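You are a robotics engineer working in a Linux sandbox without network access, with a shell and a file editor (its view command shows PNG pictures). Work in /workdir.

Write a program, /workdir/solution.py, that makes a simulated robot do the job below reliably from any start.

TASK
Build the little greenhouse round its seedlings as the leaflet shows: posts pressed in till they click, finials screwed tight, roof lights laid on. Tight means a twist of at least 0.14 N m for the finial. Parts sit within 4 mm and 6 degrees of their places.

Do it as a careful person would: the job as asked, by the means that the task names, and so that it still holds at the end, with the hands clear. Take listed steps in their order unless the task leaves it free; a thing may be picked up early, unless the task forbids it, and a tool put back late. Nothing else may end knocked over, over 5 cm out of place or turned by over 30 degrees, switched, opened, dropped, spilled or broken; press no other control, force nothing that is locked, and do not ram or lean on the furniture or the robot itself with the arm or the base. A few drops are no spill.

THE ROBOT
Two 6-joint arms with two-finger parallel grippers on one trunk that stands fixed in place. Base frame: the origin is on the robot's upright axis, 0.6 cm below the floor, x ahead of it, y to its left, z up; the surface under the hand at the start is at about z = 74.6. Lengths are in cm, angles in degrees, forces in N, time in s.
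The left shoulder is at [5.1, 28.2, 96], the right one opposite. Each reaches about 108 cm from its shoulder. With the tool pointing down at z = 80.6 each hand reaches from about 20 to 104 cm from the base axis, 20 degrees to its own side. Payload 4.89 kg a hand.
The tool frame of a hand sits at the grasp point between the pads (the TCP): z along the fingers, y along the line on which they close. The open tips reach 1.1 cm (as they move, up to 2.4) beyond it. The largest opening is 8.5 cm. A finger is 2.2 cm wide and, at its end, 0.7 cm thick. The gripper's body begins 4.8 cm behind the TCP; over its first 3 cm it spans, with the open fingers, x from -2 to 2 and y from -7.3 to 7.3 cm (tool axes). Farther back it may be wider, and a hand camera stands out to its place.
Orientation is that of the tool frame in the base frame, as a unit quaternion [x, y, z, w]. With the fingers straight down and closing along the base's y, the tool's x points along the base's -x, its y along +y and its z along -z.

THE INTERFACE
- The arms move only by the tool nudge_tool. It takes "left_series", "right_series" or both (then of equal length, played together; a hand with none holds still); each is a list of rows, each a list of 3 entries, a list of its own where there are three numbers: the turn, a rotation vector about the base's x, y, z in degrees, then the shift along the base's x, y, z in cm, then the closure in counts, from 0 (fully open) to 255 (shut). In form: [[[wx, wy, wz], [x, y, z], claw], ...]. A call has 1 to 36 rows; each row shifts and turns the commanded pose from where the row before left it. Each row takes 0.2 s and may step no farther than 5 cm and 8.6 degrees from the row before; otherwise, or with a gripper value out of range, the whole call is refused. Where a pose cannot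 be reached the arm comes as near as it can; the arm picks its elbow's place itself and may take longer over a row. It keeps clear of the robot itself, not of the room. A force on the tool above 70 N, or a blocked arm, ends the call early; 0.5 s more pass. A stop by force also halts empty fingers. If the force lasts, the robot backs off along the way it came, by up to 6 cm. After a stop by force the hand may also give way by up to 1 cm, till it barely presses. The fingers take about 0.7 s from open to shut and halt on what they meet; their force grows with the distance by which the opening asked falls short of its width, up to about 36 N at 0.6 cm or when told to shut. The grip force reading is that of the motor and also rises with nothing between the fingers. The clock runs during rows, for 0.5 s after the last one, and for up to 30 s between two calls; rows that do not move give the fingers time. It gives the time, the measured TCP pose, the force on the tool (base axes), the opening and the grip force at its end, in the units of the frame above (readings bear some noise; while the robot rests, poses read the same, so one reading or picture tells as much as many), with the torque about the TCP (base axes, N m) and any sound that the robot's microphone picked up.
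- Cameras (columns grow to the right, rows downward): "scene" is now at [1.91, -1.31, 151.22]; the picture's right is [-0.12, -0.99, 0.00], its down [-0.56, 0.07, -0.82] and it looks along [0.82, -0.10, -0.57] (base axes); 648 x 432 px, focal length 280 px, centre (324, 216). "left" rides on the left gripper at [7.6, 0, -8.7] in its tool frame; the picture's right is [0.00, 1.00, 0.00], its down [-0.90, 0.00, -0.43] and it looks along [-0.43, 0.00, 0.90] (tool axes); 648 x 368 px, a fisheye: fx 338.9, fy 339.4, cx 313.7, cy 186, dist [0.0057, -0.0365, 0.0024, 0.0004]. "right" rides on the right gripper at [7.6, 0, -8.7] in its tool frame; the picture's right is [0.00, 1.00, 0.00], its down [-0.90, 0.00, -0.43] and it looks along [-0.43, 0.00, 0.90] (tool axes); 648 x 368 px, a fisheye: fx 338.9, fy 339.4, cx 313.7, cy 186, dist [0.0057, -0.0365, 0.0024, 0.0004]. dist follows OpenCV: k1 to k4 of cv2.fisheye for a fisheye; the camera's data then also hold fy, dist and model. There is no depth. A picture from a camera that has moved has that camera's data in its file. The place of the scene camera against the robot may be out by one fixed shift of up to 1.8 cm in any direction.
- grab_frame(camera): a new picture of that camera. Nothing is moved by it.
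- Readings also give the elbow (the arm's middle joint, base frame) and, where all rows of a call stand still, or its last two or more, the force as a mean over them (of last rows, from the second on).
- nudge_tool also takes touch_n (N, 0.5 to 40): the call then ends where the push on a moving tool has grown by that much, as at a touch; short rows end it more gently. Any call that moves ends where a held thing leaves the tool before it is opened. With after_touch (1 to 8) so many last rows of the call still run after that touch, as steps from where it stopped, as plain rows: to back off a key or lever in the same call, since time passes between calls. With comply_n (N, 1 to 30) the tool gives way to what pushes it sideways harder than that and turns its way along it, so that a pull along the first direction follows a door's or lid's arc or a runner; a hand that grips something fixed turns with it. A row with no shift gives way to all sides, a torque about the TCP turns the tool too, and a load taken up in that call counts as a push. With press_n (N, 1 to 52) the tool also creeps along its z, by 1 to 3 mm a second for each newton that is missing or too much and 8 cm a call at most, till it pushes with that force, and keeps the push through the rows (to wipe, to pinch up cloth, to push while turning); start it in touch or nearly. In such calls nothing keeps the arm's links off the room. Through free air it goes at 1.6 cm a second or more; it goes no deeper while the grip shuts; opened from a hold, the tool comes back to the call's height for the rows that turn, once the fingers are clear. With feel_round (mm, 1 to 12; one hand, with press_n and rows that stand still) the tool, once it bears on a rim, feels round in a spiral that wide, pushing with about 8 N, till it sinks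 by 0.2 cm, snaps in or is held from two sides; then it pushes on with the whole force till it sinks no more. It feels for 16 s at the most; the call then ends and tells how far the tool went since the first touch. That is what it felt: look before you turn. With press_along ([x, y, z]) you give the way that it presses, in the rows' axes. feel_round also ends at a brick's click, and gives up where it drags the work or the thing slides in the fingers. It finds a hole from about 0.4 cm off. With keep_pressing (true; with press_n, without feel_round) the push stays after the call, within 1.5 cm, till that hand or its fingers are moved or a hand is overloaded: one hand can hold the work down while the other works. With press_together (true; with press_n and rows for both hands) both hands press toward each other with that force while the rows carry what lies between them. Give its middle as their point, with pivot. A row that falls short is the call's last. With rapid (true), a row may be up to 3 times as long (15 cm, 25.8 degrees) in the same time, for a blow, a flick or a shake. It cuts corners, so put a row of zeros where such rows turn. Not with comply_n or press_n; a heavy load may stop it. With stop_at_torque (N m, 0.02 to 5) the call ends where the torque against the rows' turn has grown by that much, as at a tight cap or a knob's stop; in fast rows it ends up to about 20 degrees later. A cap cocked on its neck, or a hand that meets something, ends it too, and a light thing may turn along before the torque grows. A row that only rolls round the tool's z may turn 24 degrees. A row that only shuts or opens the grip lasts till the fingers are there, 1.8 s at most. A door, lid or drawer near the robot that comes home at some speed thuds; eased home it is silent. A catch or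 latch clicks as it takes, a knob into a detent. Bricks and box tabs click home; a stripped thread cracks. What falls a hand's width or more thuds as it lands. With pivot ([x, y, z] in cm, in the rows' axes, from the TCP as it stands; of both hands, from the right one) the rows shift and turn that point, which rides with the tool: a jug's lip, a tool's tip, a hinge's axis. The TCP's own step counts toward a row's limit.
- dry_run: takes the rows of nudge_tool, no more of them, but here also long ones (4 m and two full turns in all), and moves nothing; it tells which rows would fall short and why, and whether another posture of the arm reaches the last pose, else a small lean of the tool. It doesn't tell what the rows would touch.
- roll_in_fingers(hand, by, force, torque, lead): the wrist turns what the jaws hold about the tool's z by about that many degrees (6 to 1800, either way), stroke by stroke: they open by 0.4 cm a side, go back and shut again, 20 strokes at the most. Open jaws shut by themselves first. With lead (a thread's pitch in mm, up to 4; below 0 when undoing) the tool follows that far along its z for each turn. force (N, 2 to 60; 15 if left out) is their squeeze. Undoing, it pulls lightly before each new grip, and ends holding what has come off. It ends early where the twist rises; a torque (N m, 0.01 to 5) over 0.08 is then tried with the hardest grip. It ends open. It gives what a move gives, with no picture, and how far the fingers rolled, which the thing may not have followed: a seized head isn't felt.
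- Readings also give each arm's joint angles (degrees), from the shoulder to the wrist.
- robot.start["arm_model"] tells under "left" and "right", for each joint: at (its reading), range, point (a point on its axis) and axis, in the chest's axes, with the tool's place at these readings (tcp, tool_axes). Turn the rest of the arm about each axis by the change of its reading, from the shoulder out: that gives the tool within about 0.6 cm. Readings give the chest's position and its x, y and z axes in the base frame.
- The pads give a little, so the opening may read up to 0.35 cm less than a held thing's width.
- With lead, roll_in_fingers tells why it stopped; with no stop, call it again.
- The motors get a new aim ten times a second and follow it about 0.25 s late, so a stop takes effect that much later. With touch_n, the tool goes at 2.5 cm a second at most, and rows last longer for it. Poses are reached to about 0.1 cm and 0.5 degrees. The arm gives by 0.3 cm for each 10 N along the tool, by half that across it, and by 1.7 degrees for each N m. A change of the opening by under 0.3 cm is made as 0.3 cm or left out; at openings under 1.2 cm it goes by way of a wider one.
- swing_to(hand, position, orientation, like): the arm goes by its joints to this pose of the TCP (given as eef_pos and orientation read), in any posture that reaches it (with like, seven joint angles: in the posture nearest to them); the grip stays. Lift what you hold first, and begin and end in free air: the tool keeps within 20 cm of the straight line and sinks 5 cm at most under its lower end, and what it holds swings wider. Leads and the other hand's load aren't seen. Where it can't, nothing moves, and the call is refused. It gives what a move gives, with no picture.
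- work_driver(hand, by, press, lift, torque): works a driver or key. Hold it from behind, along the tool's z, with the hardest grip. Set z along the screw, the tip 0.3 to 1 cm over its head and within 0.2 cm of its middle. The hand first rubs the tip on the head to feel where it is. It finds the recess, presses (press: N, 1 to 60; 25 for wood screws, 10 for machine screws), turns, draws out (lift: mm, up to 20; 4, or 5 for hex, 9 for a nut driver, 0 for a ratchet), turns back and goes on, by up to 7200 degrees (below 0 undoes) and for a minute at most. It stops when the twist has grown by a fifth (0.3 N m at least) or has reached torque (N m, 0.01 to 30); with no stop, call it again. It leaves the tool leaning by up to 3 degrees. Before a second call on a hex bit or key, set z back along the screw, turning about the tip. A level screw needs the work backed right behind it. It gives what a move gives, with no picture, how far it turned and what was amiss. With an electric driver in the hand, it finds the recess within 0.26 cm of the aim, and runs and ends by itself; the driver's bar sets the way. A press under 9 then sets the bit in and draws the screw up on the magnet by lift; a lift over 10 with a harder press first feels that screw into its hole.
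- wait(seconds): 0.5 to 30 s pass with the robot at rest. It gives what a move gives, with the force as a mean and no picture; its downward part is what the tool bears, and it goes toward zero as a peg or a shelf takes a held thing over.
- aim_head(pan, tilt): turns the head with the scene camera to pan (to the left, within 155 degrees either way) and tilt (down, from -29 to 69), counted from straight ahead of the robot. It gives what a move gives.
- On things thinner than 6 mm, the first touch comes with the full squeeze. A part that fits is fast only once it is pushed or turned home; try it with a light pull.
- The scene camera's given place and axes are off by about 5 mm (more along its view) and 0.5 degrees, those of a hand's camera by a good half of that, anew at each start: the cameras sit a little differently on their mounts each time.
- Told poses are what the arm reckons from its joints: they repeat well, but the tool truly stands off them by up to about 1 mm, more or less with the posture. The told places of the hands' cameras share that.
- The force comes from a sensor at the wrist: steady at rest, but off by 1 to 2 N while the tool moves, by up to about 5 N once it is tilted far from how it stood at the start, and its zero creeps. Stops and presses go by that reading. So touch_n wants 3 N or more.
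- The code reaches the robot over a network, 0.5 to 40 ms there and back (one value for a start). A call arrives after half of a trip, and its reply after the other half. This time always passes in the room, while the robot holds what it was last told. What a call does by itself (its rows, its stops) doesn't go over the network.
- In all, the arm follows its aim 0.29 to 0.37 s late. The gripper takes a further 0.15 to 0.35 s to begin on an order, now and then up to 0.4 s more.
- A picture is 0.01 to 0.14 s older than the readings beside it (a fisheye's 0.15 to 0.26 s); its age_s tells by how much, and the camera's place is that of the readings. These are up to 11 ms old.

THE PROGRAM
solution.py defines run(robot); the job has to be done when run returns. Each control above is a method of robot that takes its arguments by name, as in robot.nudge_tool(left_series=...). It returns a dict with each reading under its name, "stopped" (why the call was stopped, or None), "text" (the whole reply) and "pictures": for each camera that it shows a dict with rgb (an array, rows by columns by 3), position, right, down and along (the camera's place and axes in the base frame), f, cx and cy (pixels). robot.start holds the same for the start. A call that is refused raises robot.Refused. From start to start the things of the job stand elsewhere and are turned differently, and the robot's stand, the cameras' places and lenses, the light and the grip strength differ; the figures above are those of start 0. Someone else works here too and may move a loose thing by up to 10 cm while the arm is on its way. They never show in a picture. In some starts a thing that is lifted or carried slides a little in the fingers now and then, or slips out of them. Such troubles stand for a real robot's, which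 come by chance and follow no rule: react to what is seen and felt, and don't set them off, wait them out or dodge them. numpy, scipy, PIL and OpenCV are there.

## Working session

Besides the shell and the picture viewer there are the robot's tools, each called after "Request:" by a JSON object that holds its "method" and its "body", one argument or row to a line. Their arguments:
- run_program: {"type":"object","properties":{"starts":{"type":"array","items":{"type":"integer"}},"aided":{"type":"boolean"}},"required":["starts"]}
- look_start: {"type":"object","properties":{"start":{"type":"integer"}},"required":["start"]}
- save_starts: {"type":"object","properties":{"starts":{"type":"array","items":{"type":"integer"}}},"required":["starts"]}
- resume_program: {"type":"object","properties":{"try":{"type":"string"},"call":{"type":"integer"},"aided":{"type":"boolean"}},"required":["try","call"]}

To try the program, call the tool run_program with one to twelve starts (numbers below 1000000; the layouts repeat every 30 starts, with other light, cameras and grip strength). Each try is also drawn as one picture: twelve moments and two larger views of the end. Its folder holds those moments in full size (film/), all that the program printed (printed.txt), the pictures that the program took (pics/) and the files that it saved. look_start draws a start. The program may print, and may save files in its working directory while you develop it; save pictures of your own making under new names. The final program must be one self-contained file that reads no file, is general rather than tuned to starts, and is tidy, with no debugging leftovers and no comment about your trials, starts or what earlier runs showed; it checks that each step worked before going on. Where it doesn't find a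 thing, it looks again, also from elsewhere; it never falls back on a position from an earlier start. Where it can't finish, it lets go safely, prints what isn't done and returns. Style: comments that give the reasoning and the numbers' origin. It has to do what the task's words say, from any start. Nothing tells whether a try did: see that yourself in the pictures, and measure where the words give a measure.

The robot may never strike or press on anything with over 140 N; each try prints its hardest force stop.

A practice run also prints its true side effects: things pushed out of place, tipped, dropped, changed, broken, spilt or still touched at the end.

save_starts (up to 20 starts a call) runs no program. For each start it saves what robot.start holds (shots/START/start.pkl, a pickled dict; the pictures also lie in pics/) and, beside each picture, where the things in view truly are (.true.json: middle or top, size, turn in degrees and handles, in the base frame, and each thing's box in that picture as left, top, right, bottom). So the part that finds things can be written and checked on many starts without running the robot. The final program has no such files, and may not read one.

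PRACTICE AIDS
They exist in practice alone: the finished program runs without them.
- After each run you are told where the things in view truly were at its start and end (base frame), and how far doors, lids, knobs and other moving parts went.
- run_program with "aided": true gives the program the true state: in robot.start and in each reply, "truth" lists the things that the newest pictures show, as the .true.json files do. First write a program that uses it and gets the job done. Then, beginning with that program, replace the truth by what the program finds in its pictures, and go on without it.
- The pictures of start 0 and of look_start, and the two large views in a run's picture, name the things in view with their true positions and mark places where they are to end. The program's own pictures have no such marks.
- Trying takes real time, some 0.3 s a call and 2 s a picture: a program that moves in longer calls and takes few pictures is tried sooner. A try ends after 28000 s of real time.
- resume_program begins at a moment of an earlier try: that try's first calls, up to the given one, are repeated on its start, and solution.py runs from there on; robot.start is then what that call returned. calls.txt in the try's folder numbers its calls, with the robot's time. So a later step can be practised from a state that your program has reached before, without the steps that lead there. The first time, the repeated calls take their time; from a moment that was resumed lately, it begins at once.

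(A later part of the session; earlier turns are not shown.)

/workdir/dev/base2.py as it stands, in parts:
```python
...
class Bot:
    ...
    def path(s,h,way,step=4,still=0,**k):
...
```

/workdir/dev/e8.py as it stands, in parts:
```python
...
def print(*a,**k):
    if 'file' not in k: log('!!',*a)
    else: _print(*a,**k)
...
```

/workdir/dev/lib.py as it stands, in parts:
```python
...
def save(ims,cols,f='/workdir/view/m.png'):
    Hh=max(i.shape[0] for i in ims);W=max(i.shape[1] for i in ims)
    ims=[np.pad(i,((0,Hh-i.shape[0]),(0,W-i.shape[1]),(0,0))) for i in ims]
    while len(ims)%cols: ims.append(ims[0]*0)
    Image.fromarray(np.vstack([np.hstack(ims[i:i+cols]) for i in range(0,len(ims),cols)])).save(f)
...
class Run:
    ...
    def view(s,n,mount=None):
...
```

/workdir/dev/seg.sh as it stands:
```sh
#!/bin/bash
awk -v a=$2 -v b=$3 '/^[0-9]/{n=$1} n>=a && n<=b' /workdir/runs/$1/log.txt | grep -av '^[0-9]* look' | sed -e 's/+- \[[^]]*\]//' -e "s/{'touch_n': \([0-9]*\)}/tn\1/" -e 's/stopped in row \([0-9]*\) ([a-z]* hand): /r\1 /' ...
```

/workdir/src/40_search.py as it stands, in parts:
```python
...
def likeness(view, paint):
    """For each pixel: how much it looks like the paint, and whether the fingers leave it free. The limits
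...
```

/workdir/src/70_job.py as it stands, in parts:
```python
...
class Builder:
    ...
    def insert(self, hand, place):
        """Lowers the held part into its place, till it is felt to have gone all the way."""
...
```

Request:
{"method": "run_program", "body": {
  "starts": [252,283,303,306,307,309,310,311,314,316,318,319],
  "aided": true
}}

```text
start 252: the program ran to its end; ended at 1251 s after 582 calls; force stops 0; side effects: none; picture: runs/031_start252/film.png
truly, at the start (base frame, cm): greenhouse plinth middle [82.0, 2.1, 75.0], turned -175.0 degrees; potted seedling middle [71.8, -25.6, 76.9], turned 34.0 degrees; potted seedling middle [93.5, -17.2, 76.9], turned -71.0 degrees; potted seedling middle [69.6, -50.0, 76.9], turned 75.0 degrees; potted seedling middle [80.8, -11.7, 76.9], turned 52.0 degrees; potted seedling middle [64.4, -23.6, 76.9], turned -10.0 degrees; long pane middle [96.8, 22.1, 79.4], turned -97.0 degrees; short pane middle [87.9, 23.2, 79.4], turned -97.0 degrees; long pane middle [92.4, 22.7, 79.4], turned -97.0 degrees; short pane middle [83.4, 23.8, 79.4], turned -97.0 degrees; gable middle [64.6, 14.9, 77.1], turned 4.0 degrees; roof light middle [83.8, -33.4, 75.2], turned -96.0 degrees; gable middle [69.1, 23.0, 77.1], turned 11.0 degrees; roof light middle [96.3, -33.3, 75.2], turned -99.0 degrees; ridge beam middle [66.7, -7.0, 74.3], turned -86.0 degrees; corner post middle [75.5, 34.9, 80.4], turned -88.0 degrees
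truly, at the end (base frame, cm): greenhouse plinth middle [72.1, 1.9, 75.0], turned -175.0 degrees; potted seedling middle [65.9, 4.1, 78.1], turned -20.0 degrees; potted seedling middle [77.8, 5.1, 78.1], turned -21.0 degrees; potted seedling middle [78.3, -0.4, 78.1], turned 95.0 degrees; potted seedling middle [66.4, -1.4, 78.1], turned 57.0 degrees; long pane middle [71.5, 8.2, 81.2], turned 5.0 degrees; short pane middle [81.9, 2.8, 81.2], turned -85.0 degrees; long pane middle [72.5, -4.4, 81.2], turned 5.0 degrees; short pane middle [62.3, 1.0, 81.2], turned -85.0 degrees; gable middle [62.3, 1.1, 89.5], turned 4.0 degrees; roof light middle [72.4, -3.0, 89.7], turned -175.0 degrees; gable middle [81.8, 2.7, 89.5], turned 4.0 degrees; roof light middle [71.7, 6.9, 89.7], turned 5.0 degrees; ridge beam middle [72.2, 1.9, 91.5], turned -175.0 degrees; corner post middle [62.8, -5.2, 81.0], turned -175.0 degrees; corner post middle [61.8, 7.4, 81.0], turned -86.0 degrees

start 283: the program ran to its end; ended at 1246 s after 550 calls; force stops 0; side effects: none; picture: runs/031_start283/film.png
truly, at the start (base frame, cm): greenhouse plinth middle [82.8, -14.1, 74.3], turned -4.0 degrees; potted seedling middle [80.6, -33.3, 76.2], turned 127.0 degrees; potted seedling middle [66.0, -35.6, 76.2], turned -40.0 degrees; potted seedling middle [69.8, -53.0, 76.2], turned -9.0 degrees; potted seedling middle [58.3, -38.0, 76.2], turned 12.0 degrees; potted seedling middle [66.1, -44.7, 76.2], turned 132.0 degrees; long pane middle [98.7, 12.0, 78.6], turned -91.0 degrees; short pane middle [89.7, 12.2, 78.6], turned -91.0 degrees; long pane middle [94.2, 12.1, 78.6], turned -91.0 degrees; short pane middle [85.2, 12.3, 78.6], turned -91.0 degrees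; gable middle [73.0, 13.9, 76.3], turned 171.0 degrees; roof light middle [77.8, -48.8, 74.5], turned 83.0 degrees; gable middle [87.1, 28.0, 76.3], turned 94.0 degrees; roof light middle [95.1, -49.6, 74.5], turned 27.0 degrees; ridge beam middle [61.4, -13.5, 73.6], turned -100.0 degrees; corner post middle [78.4, 15.7, 79.7], turned -95.0 degrees
truly, at the end (base frame, cm): greenhouse plinth middle [78.7, -16.1, 74.3], turned -18.0 degrees; potted seedling middle [72.1, -16.9, 77.4], turned -13.0 degrees; potted seedling middle [73.9, -11.4, 77.4], turned -58.0 degrees; potted seedling middle [83.6, -20.6, 77.4], turned -72.0 degrees; potted seedling middle [85.4, -15.3, 77.4], turned 39.0 degrees; potted seedling middle [78.7, -16.0, 77.4], turned 158.0 degrees; long pane middle [80.6, -10.1, 80.4], turned -18.0 degrees; short pane middle [69.4, -12.9, 80.4], turned -108.0 degrees; long pane middle [76.7, -22.1, 80.4], turned -18.0 degrees; short pane middle [88.0, -19.1, 80.4], turned -108.0 degrees; gable middle [88.0, -19.2, 88.8], turned 161.0 degrees; roof light middle [77.1, -20.8, 88.9], turned 162.0 degrees; gable middle [69.4, -13.0, 88.8], turned -19.0 degrees; roof light middle [80.2, -11.4, 88.9], turned 162.0 degrees; ridge beam middle [78.6, -16.1, 90.7], turned -18.0 degrees; corner post middle [71.4, -7.0, 80.3], turned -108.0 degrees

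start 303: the program ran to its end; ended at 1232 s after 522 calls; force stops 0; side effects: none; picture: runs/031_start303/film.png
truly, at the start (base frame, cm): greenhouse plinth middle [77.7, -15.1, 74.3], turned -83.0 degrees; potted seedling middle [94.4, -25.8, 76.2], turned 56.0 degrees; potted seedling middle [59.4, -43.3, 76.2], turned 176.0 degrees; potted seedling middle [74.2, -42.1, 76.2], turned -11.0 degrees; potted seedling middle [69.8, -33.4, 76.2], turned -52.0 degrees; potted seedling middle [68.5, -55.9, 76.2], turned 167.0 degrees; long pane middle [94.3, 14.1, 78.7], turned -85.0 degrees; short pane middle [85.3, 13.3, 78.7], turned -85.0 degrees; long pane middle [89.8, 13.7, 78.7], turned -85.0 degrees; short pane middle [80.9, 12.9, 78.7], turned -85.0 degrees; gable middle [60.8, 14.6, 76.4], turned 6.0 degrees; roof light middle [82.6, -41.4, 74.5], turned -91.0 degrees; gable middle [67.2, 16.2, 76.4], turned -1.0 degrees; roof light middle [95.0, -45.5, 74.5], turned 87.0 degrees; ridge beam middle [63.0, -20.8, 73.6], turned 92.0 degrees; corner post middle [73.1, 19.9, 79.7], turned -89.0 degrees
truly, at the end (base frame, cm): greenhouse plinth middle [70.1, -13.1, 74.3], turned -98.0 degrees; potted seedling middle [68.3, -6.7, 77.4], turned -162.0 degrees; potted seedling middle [70.2, -13.0, 77.4], turned -162.0 degrees; potted seedling middle [72.1, -19.4, 77.4], turned -33.0 degrees; potted seedling middle [66.5, -18.6, 77.4], turned -48.0 degrees; potted seedling middle [73.8, -7.6, 77.4], turned -144.0 degrees; long pane middle [63.9, -12.1, 80.5], turned -99.0 degrees; short pane middle [71.5, -3.4, 80.5], turned -9.0 degrees; long pane middle [76.3, -13.9, 80.5], turned -99.0 degrees; short pane middle [68.7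, -22.7, 80.5], turned -8.0 degrees; gable middle [68.6, -22.7, 88.8], turned -98.0 degrees; roof light middle [65.2, -12.4, 89.0], turned -99.0 degrees; gable middle [71.6, -3.4, 88.8], turned -99.0 degrees; roof light middle [75.0, -13.8, 89.0], turned 81.0 degrees; ridge beam middle [70.2, -13.1, 90.8], turned 81.0 degrees; corner post middle [65.3, -2.4, 80.4], turned -98.0 degrees

start 306: the program ran to its end; ended at 1252 s after 565 calls; force stops 0; side effects: none; picture: runs/031_start306/film.png
truly, at the start (base frame, cm): greenhouse plinth middle [81.5, -10.7, 76.1], turned 63.0 degrees; potted seedling middle [73.0, -29.9, 78.0], turned -97.0 degrees; potted seedling middle [75.0, -37.4, 78.0], turned -55.0 degrees; potted seedling middle [75.3, -48.3, 78.0], turned -10.0 degrees; potted seedling middle [75.4, -57.0, 78.0], turned -3.0 degrees; potted seedling middle [66.6, -36.9, 78.0], turned 90.0 degrees; long pane middle [96.2, 20.2, 80.4], turned -100.0 degrees; short pane middle [87.3, 21.7, 80.4], turned -100.0 degrees; long pane middle [91.7, 20.9, 80.4], turned -100.0 degrees; short pane middle [82.8, 22.5, 80.4], turned -100.0 degrees; gable middle [64.3, 29.6, 78.2], turned 180.0 degrees; roof light middle [83.2, -38.3, 76.3], turned -90.0 degrees; gable middle [68.9, 21.4, 78.2], turned -6.0 degrees; roof light middle [92.1, -39.3, 76.3], turned -89.0 degrees; ridge beam middle [61.9, -7.1, 75.4], turned -96.0 degrees; corner post middle [75.5, 25.3, 81.5], turned -94.0 degrees
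truly, at the end (base frame, cm): greenhouse plinth middle [72.1, -6.8, 76.1], turned 77.0 degrees; potted seedling middle [70.7, -0.3, 79.2], turned -128.0 degrees; potted seedling middle [76.1, -1.5, 79.2], turned -10.0 degrees; potted seedling middle [68.0, -12.0, 79.2], turned 23.0 degrees; potted seedling middle [73.5, -13.1, 79.2], turned -13.0 degrees; potted seedling middle [72.1, -6.8, 79.2], turned 121.0 degrees; long pane middle [65.9, -5.4, 82.2], turned -103.0 degrees; short pane middle [69.9, -16.3, 82.2], turned -13.0 degrees; long pane middle [78.2, -8.1, 82.2], turned -103.0 degrees; short pane middle [74.2, 2.8, 82.2], turned -13.0 degrees; gable middle [69.9, -16.3, 90.6], turned 77.0 degrees; roof light middle [76.9, -7.9, 90.7], turned -103.0 degrees; gable middle [74.2, 2.8, 90.6], turned -103.0 degrees; roof light middle [67.2, -5.7, 90.7], turned -103.0 degrees; ridge beam middle [72.0, -6.7, 92.5], turned -103.0 degrees; corner post middle [68.1, 4.2, 82.1], turned -102.0 degrees

start 307: the program ran to its end; ended at 1528 s after 698 calls; force stops 0; side effects: none; picture: runs/031_start307/film.png
truly, at the start (base frame, cm): greenhouse plinth middle [82.7, -6.2, 75.1], turned -100.0 degrees; potted seedling middle [68.4, -21.9, 77.0], turned 5.0 degrees; potted seedling middle [58.8, -52.0, 77.0], turned 143.0 degrees; potted seedling middle [93.4, -27.8, 77.0], turned -24.0 degrees; potted seedling middle [65.9, -28.9, 77.0], turned -118.0 degrees; potted seedling middle [71.4, -43.9, 77.0], turned -39.0 degrees; long pane middle [100.4, 18.1, 79.4], turned -105.0 degrees; short pane middle [91.7, 20.4, 79.4], turned -105.0 degrees; long pane middle [96.0, 19.2, 79.4], turned -105.0 degrees; short pane middle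 [87.3, 21.5, 79.4], turned -105.0 degrees; gable middle [66.4, 32.8, 77.2], turned 176.0 degrees; roof light middle [80.6, -38.2, 75.3], turned -97.0 degrees; gable middle [68.9, 17.3, 77.2], turned -7.0 degrees; roof light middle [97.8, -44.0, 75.3], turned -54.0 degrees; ridge beam middle [66.9, -6.1, 74.4], turned -81.0 degrees; corner post middle [80.2, 31.5, 80.5], turned -96.0 degrees
truly, at the end (base frame, cm): greenhouse plinth middle [71.4, -4.1, 75.1], turned -99.0 degrees; potted seedling middle [67.8, -9.6, 78.2], turned -4.0 degrees; potted seedling middle [73.3, -10.6, 78.2], turned 131.0 degrees; potted seedling middle [69.6, 2.2, 78.2], turned -49.0 degrees; potted seedling middle [75.2, 1.3, 78.2], turned -99.0 degrees; potted seedling middle [71.4, -4.1, 78.2], turned -6.0 degrees; long pane middle [65.2, -3.1, 81.2], turned 81.0 degrees; short pane middle [69.8, -13.8, 81.2], turned 171.0 degrees; long pane middle [77.7, -5.1, 81.2], turned 81.0 degrees; short pane middle [73.1, 5.5, 81.2], turned 171.0 degrees; gable middle [69.9, -13.8, 89.6], turned 81.0 degrees; roof light middle [76.4, -4.9, 89.8], turned -99.0 degrees; gable middle [73.1, 5.5, 89.6], turned 80.0 degrees; roof light middle [66.6, -3.3, 89.8], turned 81.0 degrees; ridge beam middle [71.5, -4.1, 91.6], turned -99.0 degrees; corner post middle [76.1, -14.8, 81.1], turned 171.0 degrees

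start 309: the program ran to its end; ended at 1280 s after 571 calls; force stops 0; side effects: none; picture: runs/031_start309/film.png
truly, at the start (base frame, cm): greenhouse plinth middle [81.5, 1.9, 75.2], turned -85.0 degrees; potted seedling middle [69.4, -38.1, 77.1], turned -20.0 degrees; potted seedling middle [63.9, -11.9, 77.1], turned -10.0 degrees; potted seedling middle [83.1, -16.4, 77.1], turned 90.0 degrees; potted seedling middle [61.3, -24.6, 77.1], turned -12.0 degrees; potted seedling middle [60.6, -42.2, 77.1], turned 157.0 degrees; long pane middle [98.4, 28.8, 79.5], turned -86.0 degrees; short pane middle [89.5, 28.2, 79.5], turned -86.0 degrees; long pane middle [94.0, 28.5, 79.5], turned -86.0 degrees; short pane middle [85.0, 27.9, 79.5], turned -86.0 degrees; gable middle [72.0, 40.1, 77.3], turned -87.0 degrees; roof light middle [78.7, -34.7, 75.4], turned -99.0 degrees; gable middle [71.4, 26.5, 77.3], turned 0.0 degrees; roof light middle [97.9, -38.6, 75.4], turned -130.0 degrees; ridge beam middle [67.1, 3.6, 74.5], turned 77.0 degrees; corner post middle [77.6, 34.0, 80.6], turned -93.0 degrees
truly, at the end (base frame, cm): greenhouse plinth middle [81.5, 1.9, 75.2], turned -86.0 degrees; potted seedling middle [78.3, 7.8, 78.3], turned -14.0 degrees; potted seedling middle [81.5, 1.9, 78.3], turned -6.0 degrees; potted seedling middle [83.8, 8.1, 78.3], turned 110.0 degrees; potted seedling middle [84.7, -3.9, 78.3], turned -64.0 degrees; potted seedling middle [79.2, -4.3, 78.3], turned -171.0 degrees; long pane middle [75.2, 1.5, 81.3], turned -85.0 degrees; short pane middle [80.7, 11.7, 81.3], turned 5.0 degrees; long pane middle [87.8, 2.4, 81.3], turned -86.0 degrees; short pane middle [82.2, -7.9, 81.3], turned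 4.0 degrees; gable middle [82.2, -7.8, 89.7], turned -86.0 degrees; roof light middle [76.5, 1.5, 89.9], turned -86.0 degrees; gable middle [80.8, 11.6, 89.7], turned 94.0 degrees; roof light middle [86.5, 2.3, 89.9], turned -86.0 degrees; ridge beam middle [81.5, 1.9, 91.7], turned -85.0 degrees; corner post middle [87.0, 12.2, 81.2], turned -176.0 degrees

start 310: the program ran to its end; ended at 1222 s after 570 calls; force stops 0; side effects: none; picture: runs/031_start310/film.png
truly, at the start (base frame, cm): greenhouse plinth middle [80.3, -13.9, 75.3], turned -98.0 degrees; potted seedling middle [63.8, -34.6, 77.2], turned -177.0 degrees; potted seedling middle [95.1, -13.0, 77.2], turned -81.0 degrees; potted seedling middle [73.0, -60.9, 77.2], turned 58.0 degrees; potted seedling middle [72.3, -39.9, 77.2], turned 107.0 degrees; potted seedling middle [67.6, -51.3, 77.2], turned 117.0 degrees; long pane middle [99.0, 6.9, 79.6], turned -98.0 degrees; short pane middle [90.1, 8.2, 79.6], turned -98.0 degrees; long pane middle [94.5, 7.6, 79.6], turned -98.0 degrees; short pane middle [85.6, 8.8, 79.6], turned -98.0 degrees; gable middle [64.4, 6.3, 77.4], turned 22.0 degrees; roof light middle [82.0, -45.0, 75.5], turned -93.0 degrees; gable middle [72.8, 12.2, 77.4], turned -2.0 degrees; roof light middle [94.4, -47.9, 75.5], turned -98.0 degrees; ridge beam middle [62.8, -18.5, 74.6], turned -100.0 degrees; corner post middle [78.6, 23.4, 80.7], turned -91.0 degrees
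truly, at the end (base frame, cm): greenhouse plinth middle [70.6, -12.1, 75.3], turned -98.0 degrees; potted seedling middle [67.1, -17.8, 78.4], turned -169.0 degrees; potted seedling middle [68.6, -5.8, 78.4], turned 46.0 degrees; potted seedling middle [70.6, -12.2, 78.4], turned 94.0 degrees; potted seedling middle [72.7, -18.5, 78.4], turned 86.0 degrees; potted seedling middle [74.2, -6.6, 78.4], turned 153.0 degrees; long pane middle [64.4, -11.3, 81.4], turned -97.0 degrees; short pane middle [72.0, -2.5, 81.4], turned -8.0 degrees; long pane middle [76.9, -12.9, 81.4], turned -98.0 degrees; short pane middle [69.3, -21.9, 81.4], turned -8.0 degrees; gable middle [69.4, -21.9, 89.8], turned -98.0 degrees; roof light middle [65.7, -11.4, 90.0], turned -98.0 degrees; gable middle [71.9, -2.4, 89.8], turned -98.0 degrees; roof light middle [75.6, -12.8, 90.0], turned -97.0 degrees; ridge beam middle [70.7, -12.2, 91.8], turned -97.0 degrees; corner post middle [65.7, -1.6, 81.3], turned -98.0 degrees

start 311: the program ran to its end; ended at 1398 s after 735 calls; force stops 0; side effects: none; picture: runs/031_start311/film.png
truly, at the start (base frame, cm): greenhouse plinth middle [92.7, -2.6, 75.0], turned 93.0 degrees; potted seedling middle [68.9, -24.7, 76.9], turned -177.0 degrees; potted seedling middle [76.9, 3.7, 76.9], turned 40.0 degrees; potted seedling middle [66.5, -31.4, 76.9], turned 180.0 degrees; potted seedling middle [77.8, -36.6, 76.9], turned -41.0 degrees; potted seedling middle [72.8, -17.6, 76.9], turned -118.0 degrees; long pane middle [98.0, 26.8, 79.3], turned -96.0 degrees; short pane middle [89.0, 27.8, 79.3], turned -96.0 degrees; long pane middle [93.5, 27.3, 79.3], turned -96.0 degrees; short pane middle [84.5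, 28.3, 79.3], turned -96.0 degrees; gable middle [65.3, 30.9, 77.0], turned -12.0 degrees; roof light middle [86.2, -30.1, 75.2], turned -91.0 degrees; gable middle [71.9, 31.6, 77.0], turned -3.0 degrees; roof light middle [102.5, -28.2, 75.2], turned -102.0 degrees; ridge beam middle [68.3, 9.2, 74.3], turned 102.0 degrees; corner post middle [77.5, 37.2, 80.4], turned -89.0 degrees
truly, at the end (base frame, cm): greenhouse plinth middle [78.8, 2.7, 75.0], turned 76.0 degrees; potted seedling middle [74.8, -2.4, 78.1], turned 169.0 degrees; potted seedling middle [77.4, 9.2, 78.1], turned 28.0 degrees; potted seedling middle [82.9, 7.8, 78.1], turned -149.0 degrees; potted seedling middle [80.2, -3.8, 78.1], turned -83.0 degrees; potted seedling middle [78.8, 2.8, 78.1], turned -117.0 degrees; long pane middle [102.1, 30.3, 79.3], turned -68.0 degrees; short pane middle [93.8, 26.9, 79.3], turned -68.0 degrees; long pane middle [90.9, 26.4, 80.3], turned -68.0 degrees; short pane middle [89.2, 24.7, 79.3], turned -68.0 degrees; gable middle [65.3, 30.9, 77.0], turned -12.0 degrees; roof light middle [86.2, -30.1, 75.2], turned -91.0 degrees; gable middle [71.9, 31.6, 77.0], turned -3.0 degrees; roof light middle [102.5, -28.2, 75.2], turned -102.0 degrees; ridge beam middle [73.5, 50.4, 75.5], turned -153.0 degrees; corner post middle [87.3, 10.8, 81.0], turned 166.0 degrees

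start 314: the program ran to its end; ended at 1249 s after 562 calls; force stops 0; side effects: none; picture: runs/031_start314/film.png
truly, at the start (base frame, cm): greenhouse plinth middle [80.1, 5.1, 76.1], turned 110.0 degrees; potted seedling middle [74.6, -14.6, 78.0], turned -178.0 degrees; potted seedling middle [68.7, -19.7, 78.0], turned 10.0 degrees; potted seedling middle [68.0, -28.6, 78.0], turned -15.0 degrees; potted seedling middle [67.6, -43.2, 78.0], turned 177.0 degrees; potted seedling middle [92.8, -14.4, 78.0], turned -93.0 degrees; long pane middle [95.4, 33.1, 80.4], turned -88.0 degrees; short pane middle [86.4, 32.7, 80.4], turned -88.0 degrees; long pane middle [90.9, 32.9, 80.4], turned -88.0 degrees; short pane middle [81.9, 32.5, 80.4], turned -88.0 degrees; gable middle [60.8, 42.0, 78.1], turned -1.0 degrees; roof light middle [83.6, -23.6, 76.3], turned -82.0 degrees; gable middle [65.7, 30.9, 78.1], turned 7.0 degrees; roof light middle [95.3, -29.6, 76.3], turned 92.0 degrees; ridge beam middle [63.6, 4.6, 75.4], turned -78.0 degrees; corner post middle [74.9, 40.1, 81.5], turned -87.0 degrees
truly, at the end (base frame, cm): greenhouse plinth middle [77.9, 7.0, 76.1], turned 96.0 degrees; potted seedling middle [81.4, 1.4, 79.2], turned -172.0 degrees; potted seedling middle [78.0, 7.0, 79.2], turned 1.0 degrees; potted seedling middle [75.8, 0.8, 79.2], turned 7.0 degrees; potted seedling middle [80.0, 13.2, 79.2], turned -28.0 degrees; potted seedling middle [74.5, 12.7, 79.2], turned -116.0 degrees; long pane middle [71.7, 6.5, 82.2], turned -84.0 degrees; short pane middle [78.9, -2.7, 82.2], turned -174.0 degrees; long pane middle [84.2, 7.7, 82.2], turned -84.0 degrees; short pane middle [77.0, 16.8, 82.2], turned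 -174.0 degrees; gable middle [76.9, 16.7, 90.6], turned -84.0 degrees; roof light middle [73.0, 6.6, 90.7], turned -84.0 degrees; gable middle [79.0, -2.7, 90.6], turned 96.0 degrees; roof light middle [82.9, 7.5, 90.7], turned 96.0 degrees; ridge beam middle [77.9, 7.0, 92.5], turned -84.0 degrees; corner post middle [85.2, -2.1, 82.1], turned -174.0 degrees

start 316: the program ran to its end; ended at 1330 s after 572 calls; force stops 0; side effects: none; picture: runs/031_start316/film.png
truly, at the start (base frame, cm): greenhouse plinth middle [80.6, 12.5, 75.9], turned -82.0 degrees; potted seedling middle [97.6, 4.3, 77.8], turned 14.0 degrees; potted seedling middle [76.0, -10.0, 77.8], turned 147.0 degrees; potted seedling middle [69.7, -23.4, 77.8], turned -24.0 degrees; potted seedling middle [82.3, -39.8, 77.8], turned 68.0 degrees; potted seedling middle [66.8, -13.0, 77.8], turned -50.0 degrees; long pane middle [94.6, 36.2, 80.2], turned -88.0 degrees; short pane middle [85.6, 35.8, 80.2], turned -88.0 degrees; long pane middle [90.1, 36.0, 80.2], turned -88.0 degrees; short pane middle [81.1, 35.6, 80.2], turned -88.0 degrees; gable middle [61.9, 41.3, 77.9], turned 8.0 degrees; roof light middle [87.4, -19.4, 76.1], turned -87.0 degrees; gable middle [66.9, 37.2, 77.9], turned 6.0 degrees; roof light middle [106.0, -16.3, 76.1], turned -167.0 degrees; ridge beam middle [63.3, 9.9, 75.2], turned 86.0 degrees; corner post middle [71.1, 45.0, 81.3], turned -79.0 degrees
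truly, at the end (base frame, cm): greenhouse plinth middle [80.6, 12.6, 75.9], turned -82.0 degrees; potted seedling middle [76.9, 18.1, 79.0], turned 22.0 degrees; potted seedling middle [84.3, 6.9, 79.0], turned 155.0 degrees; potted seedling middle [78.6, 6.2, 79.0], turned -120.0 degrees; potted seedling middle [82.5, 18.9, 79.0], turned 121.0 degrees; potted seedling middle [80.6, 12.6, 79.0], turned -26.0 degrees; long pane middle [74.4, 11.7, 82.0], turned -82.0 degrees; short pane middle [81.9, 2.9, 82.0], turned -172.0 degrees; long pane middle [86.8, 13.5, 82.0], turned -82.0 degrees; short pane middle [79.3, 22.2, 82.0], turned -172.0 degrees; gable middle [81.9, 2.9, 90.3], turned 98.0 degrees; roof light middle [85.5, 13.2, 90.5], turned -82.0 degrees; gable middle [79.2, 22.2, 90.3], turned -82.0 degrees; roof light middle [75.7, 11.9, 90.5], turned -82.0 degrees; ridge beam middle [80.5, 12.6, 92.3], turned 98.0 degrees; corner post middle [73.0, 21.4, 81.9], turned 98.0 degrees

start 318: the program ran to its end; ended at 1201 s after 524 calls; force stops 0; side effects: none; picture: runs/031_start318/film.png
truly, at the start (base frame, cm): greenhouse plinth middle [81.7, -10.8, 75.6], turned -82.0 degrees; potted seedling middle [100.0, -33.4, 77.5], turned -70.0 degrees; potted seedling middle [96.8, -20.8, 77.5], turned 61.0 degrees; potted seedling middle [76.3, -29.7, 77.5], turned -93.0 degrees; potted seedling middle [76.9, -41.9, 77.5], turned -21.0 degrees; potted seedling middle [66.6, -32.9, 77.5], turned -70.0 degrees; long pane middle [98.4, 20.2, 79.9], turned -96.0 degrees; short pane middle [89.4, 21.1, 79.9], turned -96.0 degrees; long pane middle [93.9, 20.7, 79.9], turned -96.0 degrees; short pane middle [85.0, 21.6, 79.9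], turned -96.0 degrees; gable middle [65.1, 17.7, 77.7], turned -12.0 degrees; roof light middle [85.0, -40.2, 75.8], turned -88.0 degrees; gable middle [71.0, 19.4, 77.7], turned 3.0 degrees; roof light middle [98.4, -54.0, 75.8], turned 92.0 degrees; ridge beam middle [67.8, -17.3, 74.9], turned -91.0 degrees; corner post middle [76.2, 23.3, 81.0], turned -85.0 degrees
truly, at the end (base frame, cm): greenhouse plinth middle [71.9, -8.8, 75.6], turned -97.0 degrees; potted seedling middle [69.9, -2.5, 78.7], turned 73.0 degrees; potted seedling middle [75.4, -3.1, 78.7], turned 69.0 degrees; potted seedling middle [72.0, -8.7, 78.7], turned -70.0 degrees; potted seedling middle [68.5, -14.4, 78.7], turned 17.0 degrees; potted seedling middle [74.0, -15.2, 78.7], turned -108.0 degrees; long pane middle [65.6, -7.9, 81.7], turned -97.0 degrees; short pane middle [70.6, -18.5, 81.7], turned -7.0 degrees; long pane middle [78.2, -9.5, 81.7], turned -97.0 degrees; short pane middle [73.1, 1.0, 81.7], turned -7.0 degrees; gable middle [70.7, -18.5, 90.1], turned -97.0 degrees; roof light middle [76.8, -9.3, 90.3], turned -97.0 degrees; gable middle [73.1, 0.9, 90.1], turned -97.0 degrees; roof light middle [67.0, -8.1, 90.3], turned -97.0 degrees; ridge beam middle [72.0, -8.7, 92.1], turned -97.0 degrees; corner post middle [66.9, 1.7, 81.6], turned -97.0 degrees

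start 319: the program ran to its end; ended at 1233 s after 569 calls; force stops 0; side effects: none; picture: runs/031_start319/film.png
truly, at the start (base frame, cm): greenhouse plinth middle [86.5, -3.0, 75.0], turned 18.0 degrees; potted seedling middle [69.3, -23.5, 76.9], turned 98.0 degrees; potted seedling middle [77.9, -32.4, 76.9], turned -56.0 degrees; potted seedling middle [66.4, -31.1, 76.9], turned 44.0 degrees; potted seedling middle [88.4, -44.9, 76.9], turned -106.0 degrees; potted seedling middle [75.0, -41.4, 76.9], turned -98.0 degrees; long pane middle [98.0, 29.8, 79.4], turned -95.0 degrees; short pane middle [89.1, 30.6, 79.4], turned -95.0 degrees; long pane middle [93.6, 30.2, 79.4], turned -95.0 degrees; short pane middle [84.6, 31.0, 79.4], turned -95.0 degrees; gable middle [66.6, 19.7, 77.1], turned -8.0 degrees; roof light middle [88.0, -29.5, 75.2], turned -87.0 degrees; gable middle [71.2, 27.3, 77.1], turned 3.0 degrees; roof light middle [101.2, -28.6, 75.2], turned -73.0 degrees; ridge beam middle [67.1, -4.9, 74.3], turned -85.0 degrees; corner post middle [76.1, 37.2, 80.4], turned -90.0 degrees
truly, at the end (base frame, cm): greenhouse plinth middle [76.9, 1.3, 75.0], turned 48.0 degrees; potted seedling middle [78.9, 7.6, 78.1], turned -153.0 degrees; potted seedling middle [77.0, 1.3, 78.1], turned -39.0 degrees; potted seedling middle [83.1, 3.8, 78.1], turned 48.0 degrees; potted seedling middle [70.8, -1.3, 78.1], turned -119.0 degrees; potted seedling middle [75.0, -5.0, 78.1], turned -33.0 degrees; long pane middle [72.3, 5.4, 81.2], turned 48.0 degrees; short pane middle [83.6, 8.5, 81.2], turned -43.0 degrees; long pane middle [81.6, -3.0, 81.2], turned 48.0 degrees; short pane middle [70.3, -6.0, 81.2], turned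 -43.0 degrees; gable middle [83.5, 8.5, 89.5], turned -133.0 degrees; roof light middle [80.6, -2.1, 89.7], turned -132.0 degrees; gable middle [70.4, -6.0, 89.5], turned 48.0 degrees; roof light middle [73.2, 4.6, 89.7], turned 48.0 degrees; ridge beam middle [76.9, 1.2, 91.5], turned -132.0 degrees; corner post middle [78.9, 12.7, 81.0], turned 138.0 degrees
```

```bash
cd /workdir && python dev/sum.py 031 | cut -c1-260
```

```text
252 457:feel_round gable 0.77 | 2153T | 2142T | 581:BUILT
283 64:pot is not where it was | 2157T | 2179T | 549:BUILT
303 2153T | 2182T | 521:BUILT
306 201:feel_round post 1.19 | 400:gable has slipped out | 427:feel_round gable 0.80 | 2124T | 2177T | 564:BUILT
307 396:gable has slipped out | 488:finial has slipped out | 537:finial has slipped out | 568:finial is not where it was | 2147T | 2171T | 697:BUILT
309 49:pot has slipped out | 144:relook pot | 229:post has slipped out | 2134T | 2164T | 570:BUILT
310 2161T | 2168T | 569:BUILT
311 40:a pane rack is not seen | 80:a roof light is not seen | 164:plinth does not slide | 428:long pane does not go in | 434:feel_round long pane 4.80 | 440:long pane is not where it was | 482:a long pane is not seen | 524:a long pane is not seen | 566:a long
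314 109:heard: thud stopped  | 109:pot has slipped out | 133:pot has slipped out | 445:feel_round gable 0.76 | 2133T | 2161T | 561:BUILT
316 136:post has slipped out | 198:heard: thud stopped  | 198:post has slipped out | 267:post has slipped out | 2172T | 2157T | 571:BUILT
318 2133T | 2168T | 523:BUILT
319 437:beam is not where it was | 2172T | 2136T | 568:BUILT
pot        gauge 0.00..0.00..0.00 final -0.11..0.00..0.10 []
post       gauge -0.24..-0.09..-0.01 final -0.04..0.12..0.17 []
long pane  gauge -0.58..-0.03..0.35 final -0.14..0.02..4.80 [('0.35', '307', 306), ('-0.58', '311', 384)]
short pane gauge -0.10..-0.01..0.24 final -0.03..0.03..0.12 []
gable      gauge -0.03..0.06..0.46 final -0.15..-0.00..0.05 [('0.30', '307', 419), ('0.46', '319', 400)]
beam       gauge -0.10..0.00..0.11 final -0.05..0.08..0.16 []
finial     gauge -0.57..-0.18..-0.00 final 0.59..0.68..0.71 [('-0.45', '252', 528), ('-0.54', '307', 619), ('-0.57', '314', 488)]
roof light gauge 0.00..0.00..0.00 final -0.15..-0.01..0.18 []
```

```bash
cd /workdir && grep -a "^seek\|^!!" runs/031_start311/log.txt | head -130 | awk '/^seek/{k=$2; if($3 !~ /^[0-9]/){k=k" "$3; a=$4;b=$5}else{a=$3;b=$4}; if(k!=last) printf "\n%s:",k; last=k; printf " %.2f/%.2f",a,b; next}{printf "\n%s",$0; last=""}' | cut -c1-160; echo; bash dev/seg.sh 031_start311 378 430 130 | grep -v "fit.*plinth"
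```

```text
beam: 0.95/0.82 0.59/0.29 0.59/0.29 0.59/0.31 0.38/0.13
pane rack: 0.19/0.77 0.18/0.39 0.17/0.08 0.16/0.52 0.16/0.09
post rack: 0.44/0.48 0.43/0.71 0.31/0.23 0.31/0.28 0.30/0.01
gable: 0.68/0.82 0.60/0.77 0.32/0.10 0.30/0.25 0.30/0.13 0.60/0.77 0.32/0.10 0.30/0.25 0.30/0.13 0.28/0.26
roof light: 0.67/0.91 0.30/0.42 0.30/0.42 0.23/0.09 0.21/0.43 0.19/0.00 0.19/0.00
pot: 0.56/0.77 0.55/0.74 0.54/0.92 0.53/0.74 0.49/0.85 0.56/0.77 0.55/0.74 0.53/0.74 0.49/0.85 0.55/0.74 0.53/0.74 0.49/0.85 0.55/0.74 0.53/0.74 0.53/0.74
finial: 0.83/0.91 0.62/0.79 0.55/0.86 0.28/0.09 0.27/0.79 0.62/0.79 0.55/0.86 0.28/0.09 0.27/0.79 0.27/0.02
pane rack: 0.19/0.79 0.17/0.53 0.16/0.42 0.14/0.44
!! a pane rack is not seen; trying again
beam: 0.95/0.84 0.60/0.34 0.58/0.31 0.57/0.29 0.57/0.26
pane rack: 0.31/0.11 0.29/0.12 0.24/0.13 0.24/0.09 0.23/0.12
post rack: 0.43/0.76 0.42/0.54 0.33/0.16 0.32/0.00 0.31/0.00
gable: 0.69/0.84 0.58/0.77 0.36/0.22 0.28/0.30 0.23/0.07 0.58/0.77 0.28/0.28 0.23/0.07 0.22/0.09 0.22/0.07
roof light: 0.78/0.90 0.35/0.41 0.33/0.42 0.27/0.14 0.23/0.12 0.21/0.15 0.21/0.21 0.21/0.13 0.21/0.07 0.20/0.05
pot: 0.57/0.73 0.55/0.73 0.53/0.87 0.50/0.88 0.50/0.83 0.57/0.73 0.55/0.73 0.50/0.88 0.50/0.83 0.57/0.73 0.55/0.73 0.50/0.83 0.55/0.73 0.50/0.83 0.55/0.73
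finial: 0.83/0.89 0.71/0.77 0.46/0.63 0.36/0.53 0.24/0.02 0.71/0.77 0.46/0.63 0.36/0.53 0.24/0.02 0.23/0.63
pane rack: 0.21/0.77 0.20/0.43 0.18/0.21 0.18/0.49 0.17/0.36
roof light: 0.20/0.16 0.20/0.04 0.20/0.18

378 l 1 [-0.09 -0.07 0.03] 201 p [91.89 33.7 83.84] F [-0.3 0.1 0.2] w 1.75
379 l 1 [0. 0. 0.] 255 p [91.9 33.7 83.83] F [-0.1 0.1 0.2] w 0.4
380 l 5 [0.01 -0.05 4.53] 255 p [91.89 33.64 88.36] F [-0.1 -0.3 -0.9] w 0.4
>> insert [0. -6.3 2.4]|0
381 l 14 [-6.35 -27.05 10.45] 255 p [85.52 6.57 98.81] F [-0.5 0.1 -0.4] w 0.4
pivot -15.0 False
 fit 382 long pane held [-0. -0.03 -0. -0.03 0. 0. ] 0.85
383 l 3 [-0.9 0.77 -0.24] 255 p [84.66 7.35 98.48] F [-1.5 0.0 -0.3] w 0.4
384 l 27 [0.33 -0.17 -3.91] 255 tn4 p [84.81 7.14 95.18] F [-1.8 -0.2 1.3] w 0.4 r27 TOUCH
gauge long pane -0.5840085723190409
385 l 2 [0.63 -0.18 0.61] 255 p [85.47 6.93 95.78] F [-1.4 -0.4 -0.3] w 0.4
pivot -15.0 True
 fit 386 long pane held [-0. 0. 0. -0.01 -0. -0. ] 0.63
 fit 386 long pane held [-0. -0. 0. -0.13 -0. -0. ] 0.71
387 l 2 [-1.37 0.23 -0.31] 255 p [84.11 7.21 95.48] F [-1.7 -1.0 0.2] w 0.4
388 l 1 [-0.01 -0.05 -0.01] 255 p [84.1 7.12 95.45] F [-2.0 -0.5 0.1] w 0.4
389 l 6 [0.18 -0.04 -0.78] 255 tn4 p [84.32 7.13 94.66] F [-2.4 -0.7 0.1] w 0.4
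390 l 2 [0.19 0.13 0.01] 255 p [84.43 7.21 94.66] F [-2.6 -0.9 0.1] w 0.4
391 l 4 [-0.36 -0.15 -0.26] 255 tn4 p [84.12 7.07 94.49] F [-2.2 -0.4 0.5] w 0.4
392 l 3 [0.12 -0.19 -0.39] 255 tn4 p [84.22 6.86 94.15] F [-2.5 -0.6 -0.1] w 0.4
393 l 18 [1.29 -0.56 -8.75] 255 tn8 p [84.53 6.75 91.72] F [-2.7 -0.6 -0.3] w 0.4 r7 TOUCH
height 6.821924414859552
394 l 26 [0.98 -0.45 -7.62] 255 tn10 p [84.55 6.74 91.49] F [-2.9 -0.3 0.7] w 0.4 r4 TOUCH
height 6.589505807559846
395 l 25 [0.96 -0.44 -7.39] 255 tn10 p [84.56 6.74 91.27] F [-3.9 -0.8 0.0] w 0.4 r4 TOUCH
height 6.383386161802491
396 l 25 [0.95 -0.44 -7.17] 255 tn10 p [84.58 6.73 90.95] F [-4.8 -0.7 -0.9] w 0.4 r4 TOUCH
height 6.05926560817305
397 l 7 [-1.52 0.24 7.12] 255 p [83.21 6.93 98.13] F [-2.4 -0.6 0.0] w 0.4
pivot -15.0 True
 fit 398 long pane held [-0. -0.01 0. 0. 0. -0. ] 0.50
 fit 398 long pane held [0. -0.01 0. -0.03 0. -0. ] 0.50
399 l 2 [0.28 0.55 -0.26] 255 p [83.4 7.46 97.9] F [-2.4 -0.8 0.2] w 0.4
400 l 29 [1.18 -0.46 -4.03] 255 tn4 p [84.59 6.9 93.81] F [-2.2 -0.3 -0.2] w 0.4
401 l 3 [-0.47 0.28 1.86] 255 p [84.14 7.2 95.69] F [-2.3 -0.7 0.2] w 0.4
pivot -15.0 True
 fit 402 long pane held [-0. -0.01 0. 0. 0. 0. ] 0.54
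 fit 402 long pane held [-0. -0.02 0. -0.04 -0. 0. ] 0.54
403 l 1 [-0.01 0.01 -0.22] 255 p [84.14 7.18 95.45] F [-2.4 -0.4 0.1] w 0.4
404 l 1 [-0.01 0.03 0.02] 255 p [84.15 7.19 95.47] F [-2.4 -0.4 -0.1] w 0.4
405 l 1 [-0.02 0.02 0. ] 255 p [84.15 7.19 95.46] F [-2.4 -0.3 0.3] w 0.4
406 l 1 [-0.02 0.02 0.01] 255 p [84.04 7.19 95.5] F [-2.2 -0.7 -0.2] w 0.4
407 l 6 [0.27 -0.06 -0.83] 255 tn4 p [84.37 7.22 94.67] F [-2.3 -0.6 -0.3] w 0.4
408 l 2 [0.18 0.09 0. ] 255 p [84.48 7.3 94.68] F [-2.6 -0.6 0.1] w 0.4
409 l 4 [-0.37 -0.2 -0.28] 255 tn4 p [84.18 7.09 94.37] F [-2.4 -0.7 0.2] w 0.4
410 l 2 [-0.09 -0.09 -0.27] 255 tn4 p [84.07 7.0 94.18] F [-3.0 -0.5 0.1] w 0.4
411 l 18 [1.48 -0.65 -8.78] 255 tn8 p [84.54 6.76 90.87] F [-3.3 -0.5 0.1] w 0.4 r9 TOUCH
height 5.970364266888154
412 l 23 [1.01 -0.41 -6.77] 255 tn10 p [84.56 6.76 90.82] F [-3.8 -0.7 -0.3] w 0.4 r4 TOUCH
height 5.904480357412979
413 l 7 [-1.46 0.25 7.25] 255 p [83.12 7.0 98.06] F [-2.0 -0.7 -0.1] w 0.4
pivot -15.0 True
 fit 414 long pane held [0. 0.01 0. -0.01 0. -0. ] 0.56
 fit 414 long pane held [0. 0.01 0. -0.03 0. 0. ] 0.56
415 l 2 [0.35 0.46 -0.19] 255 p [83.46 7.38 97.86] F [-2.2 -0.9 0.2] w 0.4
416 l 28 [1.11 -0.41 -3.99] 255 tn4 p [84.61 7.16 93.89] F [-2.5 -0.7 0.2] w 0.4
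417 l 3 [-0.5 -0.01 1.78] 255 p [84.13 7.17 95.72] F [-2.6 -0.3 -0.5] w 0.4
pivot -15.0 True
 fit 418 long pane held [0. -0.01 0. 0. -0. -0. ] 0.64
 fit 418 long pane held [0. -0.02 0. -0.06 0. -0. ] 0.61
419 l 1 [-0.01 -0.01 -0.25] 255 p [84.11 7.15 95.49] F [-2.7 -1.0 -0.1] w 0.4
420 l 6 [0.19 -0.08 -0.82] 255 tn4 p [84.29 7.07 94.6] F [-2.6 -0.4 0.4] w 0.4
421 l 2 [0.25 0.18 0.07] 255 p [84.51 7.27 94.73] F [-2.9 -0.7 0.5] w 0.4
422 l 4 [-0.41 -0.22 -0.33] 255 tn4 p [84.15 7.0 94.42] F [-2.5 -0.4 0.2] w 0.4
423 l 3 [-0.07 -0.05 -0.32] 255 tn4 p [84.05 6.92 94.08] F [-2.7 -0.4 0.2] w 0.4
424 l 18 [1.49 -0.62 -8.68] 255 tn8 p [84.62 6.76 90.59] F [-2.9 -0.2 -0.2] w 0.4 r10 TOUCH
height 5.702033510781362
425 l 22 [0.92 -0.46 -6.49] 255 tn10 p [84.63 6.74 90.32] F [-3.9 -0.3 0.5] w 0.4 r4 TOUCH
height 5.412669778833717
426 l 21 [0.91 -0.44 -6.22] 255 tn10 p [84.7 6.71 90.04] F [-3.4 -0.3 -0.2] w 0.4 r5 TOUCH
height 5.178789077163671
427 l 21 [0.84 -0.41 -5.94] 255 tn10 p [84.69 6.67 89.72] F [-3.6 -0.7 -0.3] w 0.4 r4 TOUCH
height 4.796009835935152
428 l 8 [-1.61 0.29 8.35] 255 p [83.12 7.0 98.2] F [-2.2 -0.6 -0.1] w 0.4
!! the long pane does not go in; trying again
429 wait r 0 {'seconds': 0.5} p [38.09 -32.0 105.93] F [0.4 0.4 -0.2] w 8.51
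>> put_down [94.11 28.37 74.33]|112 pane rack[92.11 27.51 73.73]
430 l 14 [6.29 26.43 -12.11] 255 tn15 p [89.41 33.4 86.35] F [-6.2 1.0 4.6] w 0.4
```

```bash
cd /workdir && python - <<'EOF'
import sys; sys.path.insert(0,'/workdir/dev')
from lib import *
r=Run('031_start311'); ims=[]
ns=[n for n in range(1,24) if r.calls[n-r.off][0]=='grab_frame']; print(ns)
for n in (ns[3],ns[7],382):
    v=r.view(n); ims+=[v.rgb,(255*np.dstack([likeness(v,'white')[...,0],likeness(v,'paper')[...,0],likeness(v,'paper')[...,0]])).astype(np.uint8)]
save(ims,2)
EOF
```

```text
[2, 4, 7, 9, 11, 13, 16, 18, 20, 22]
```

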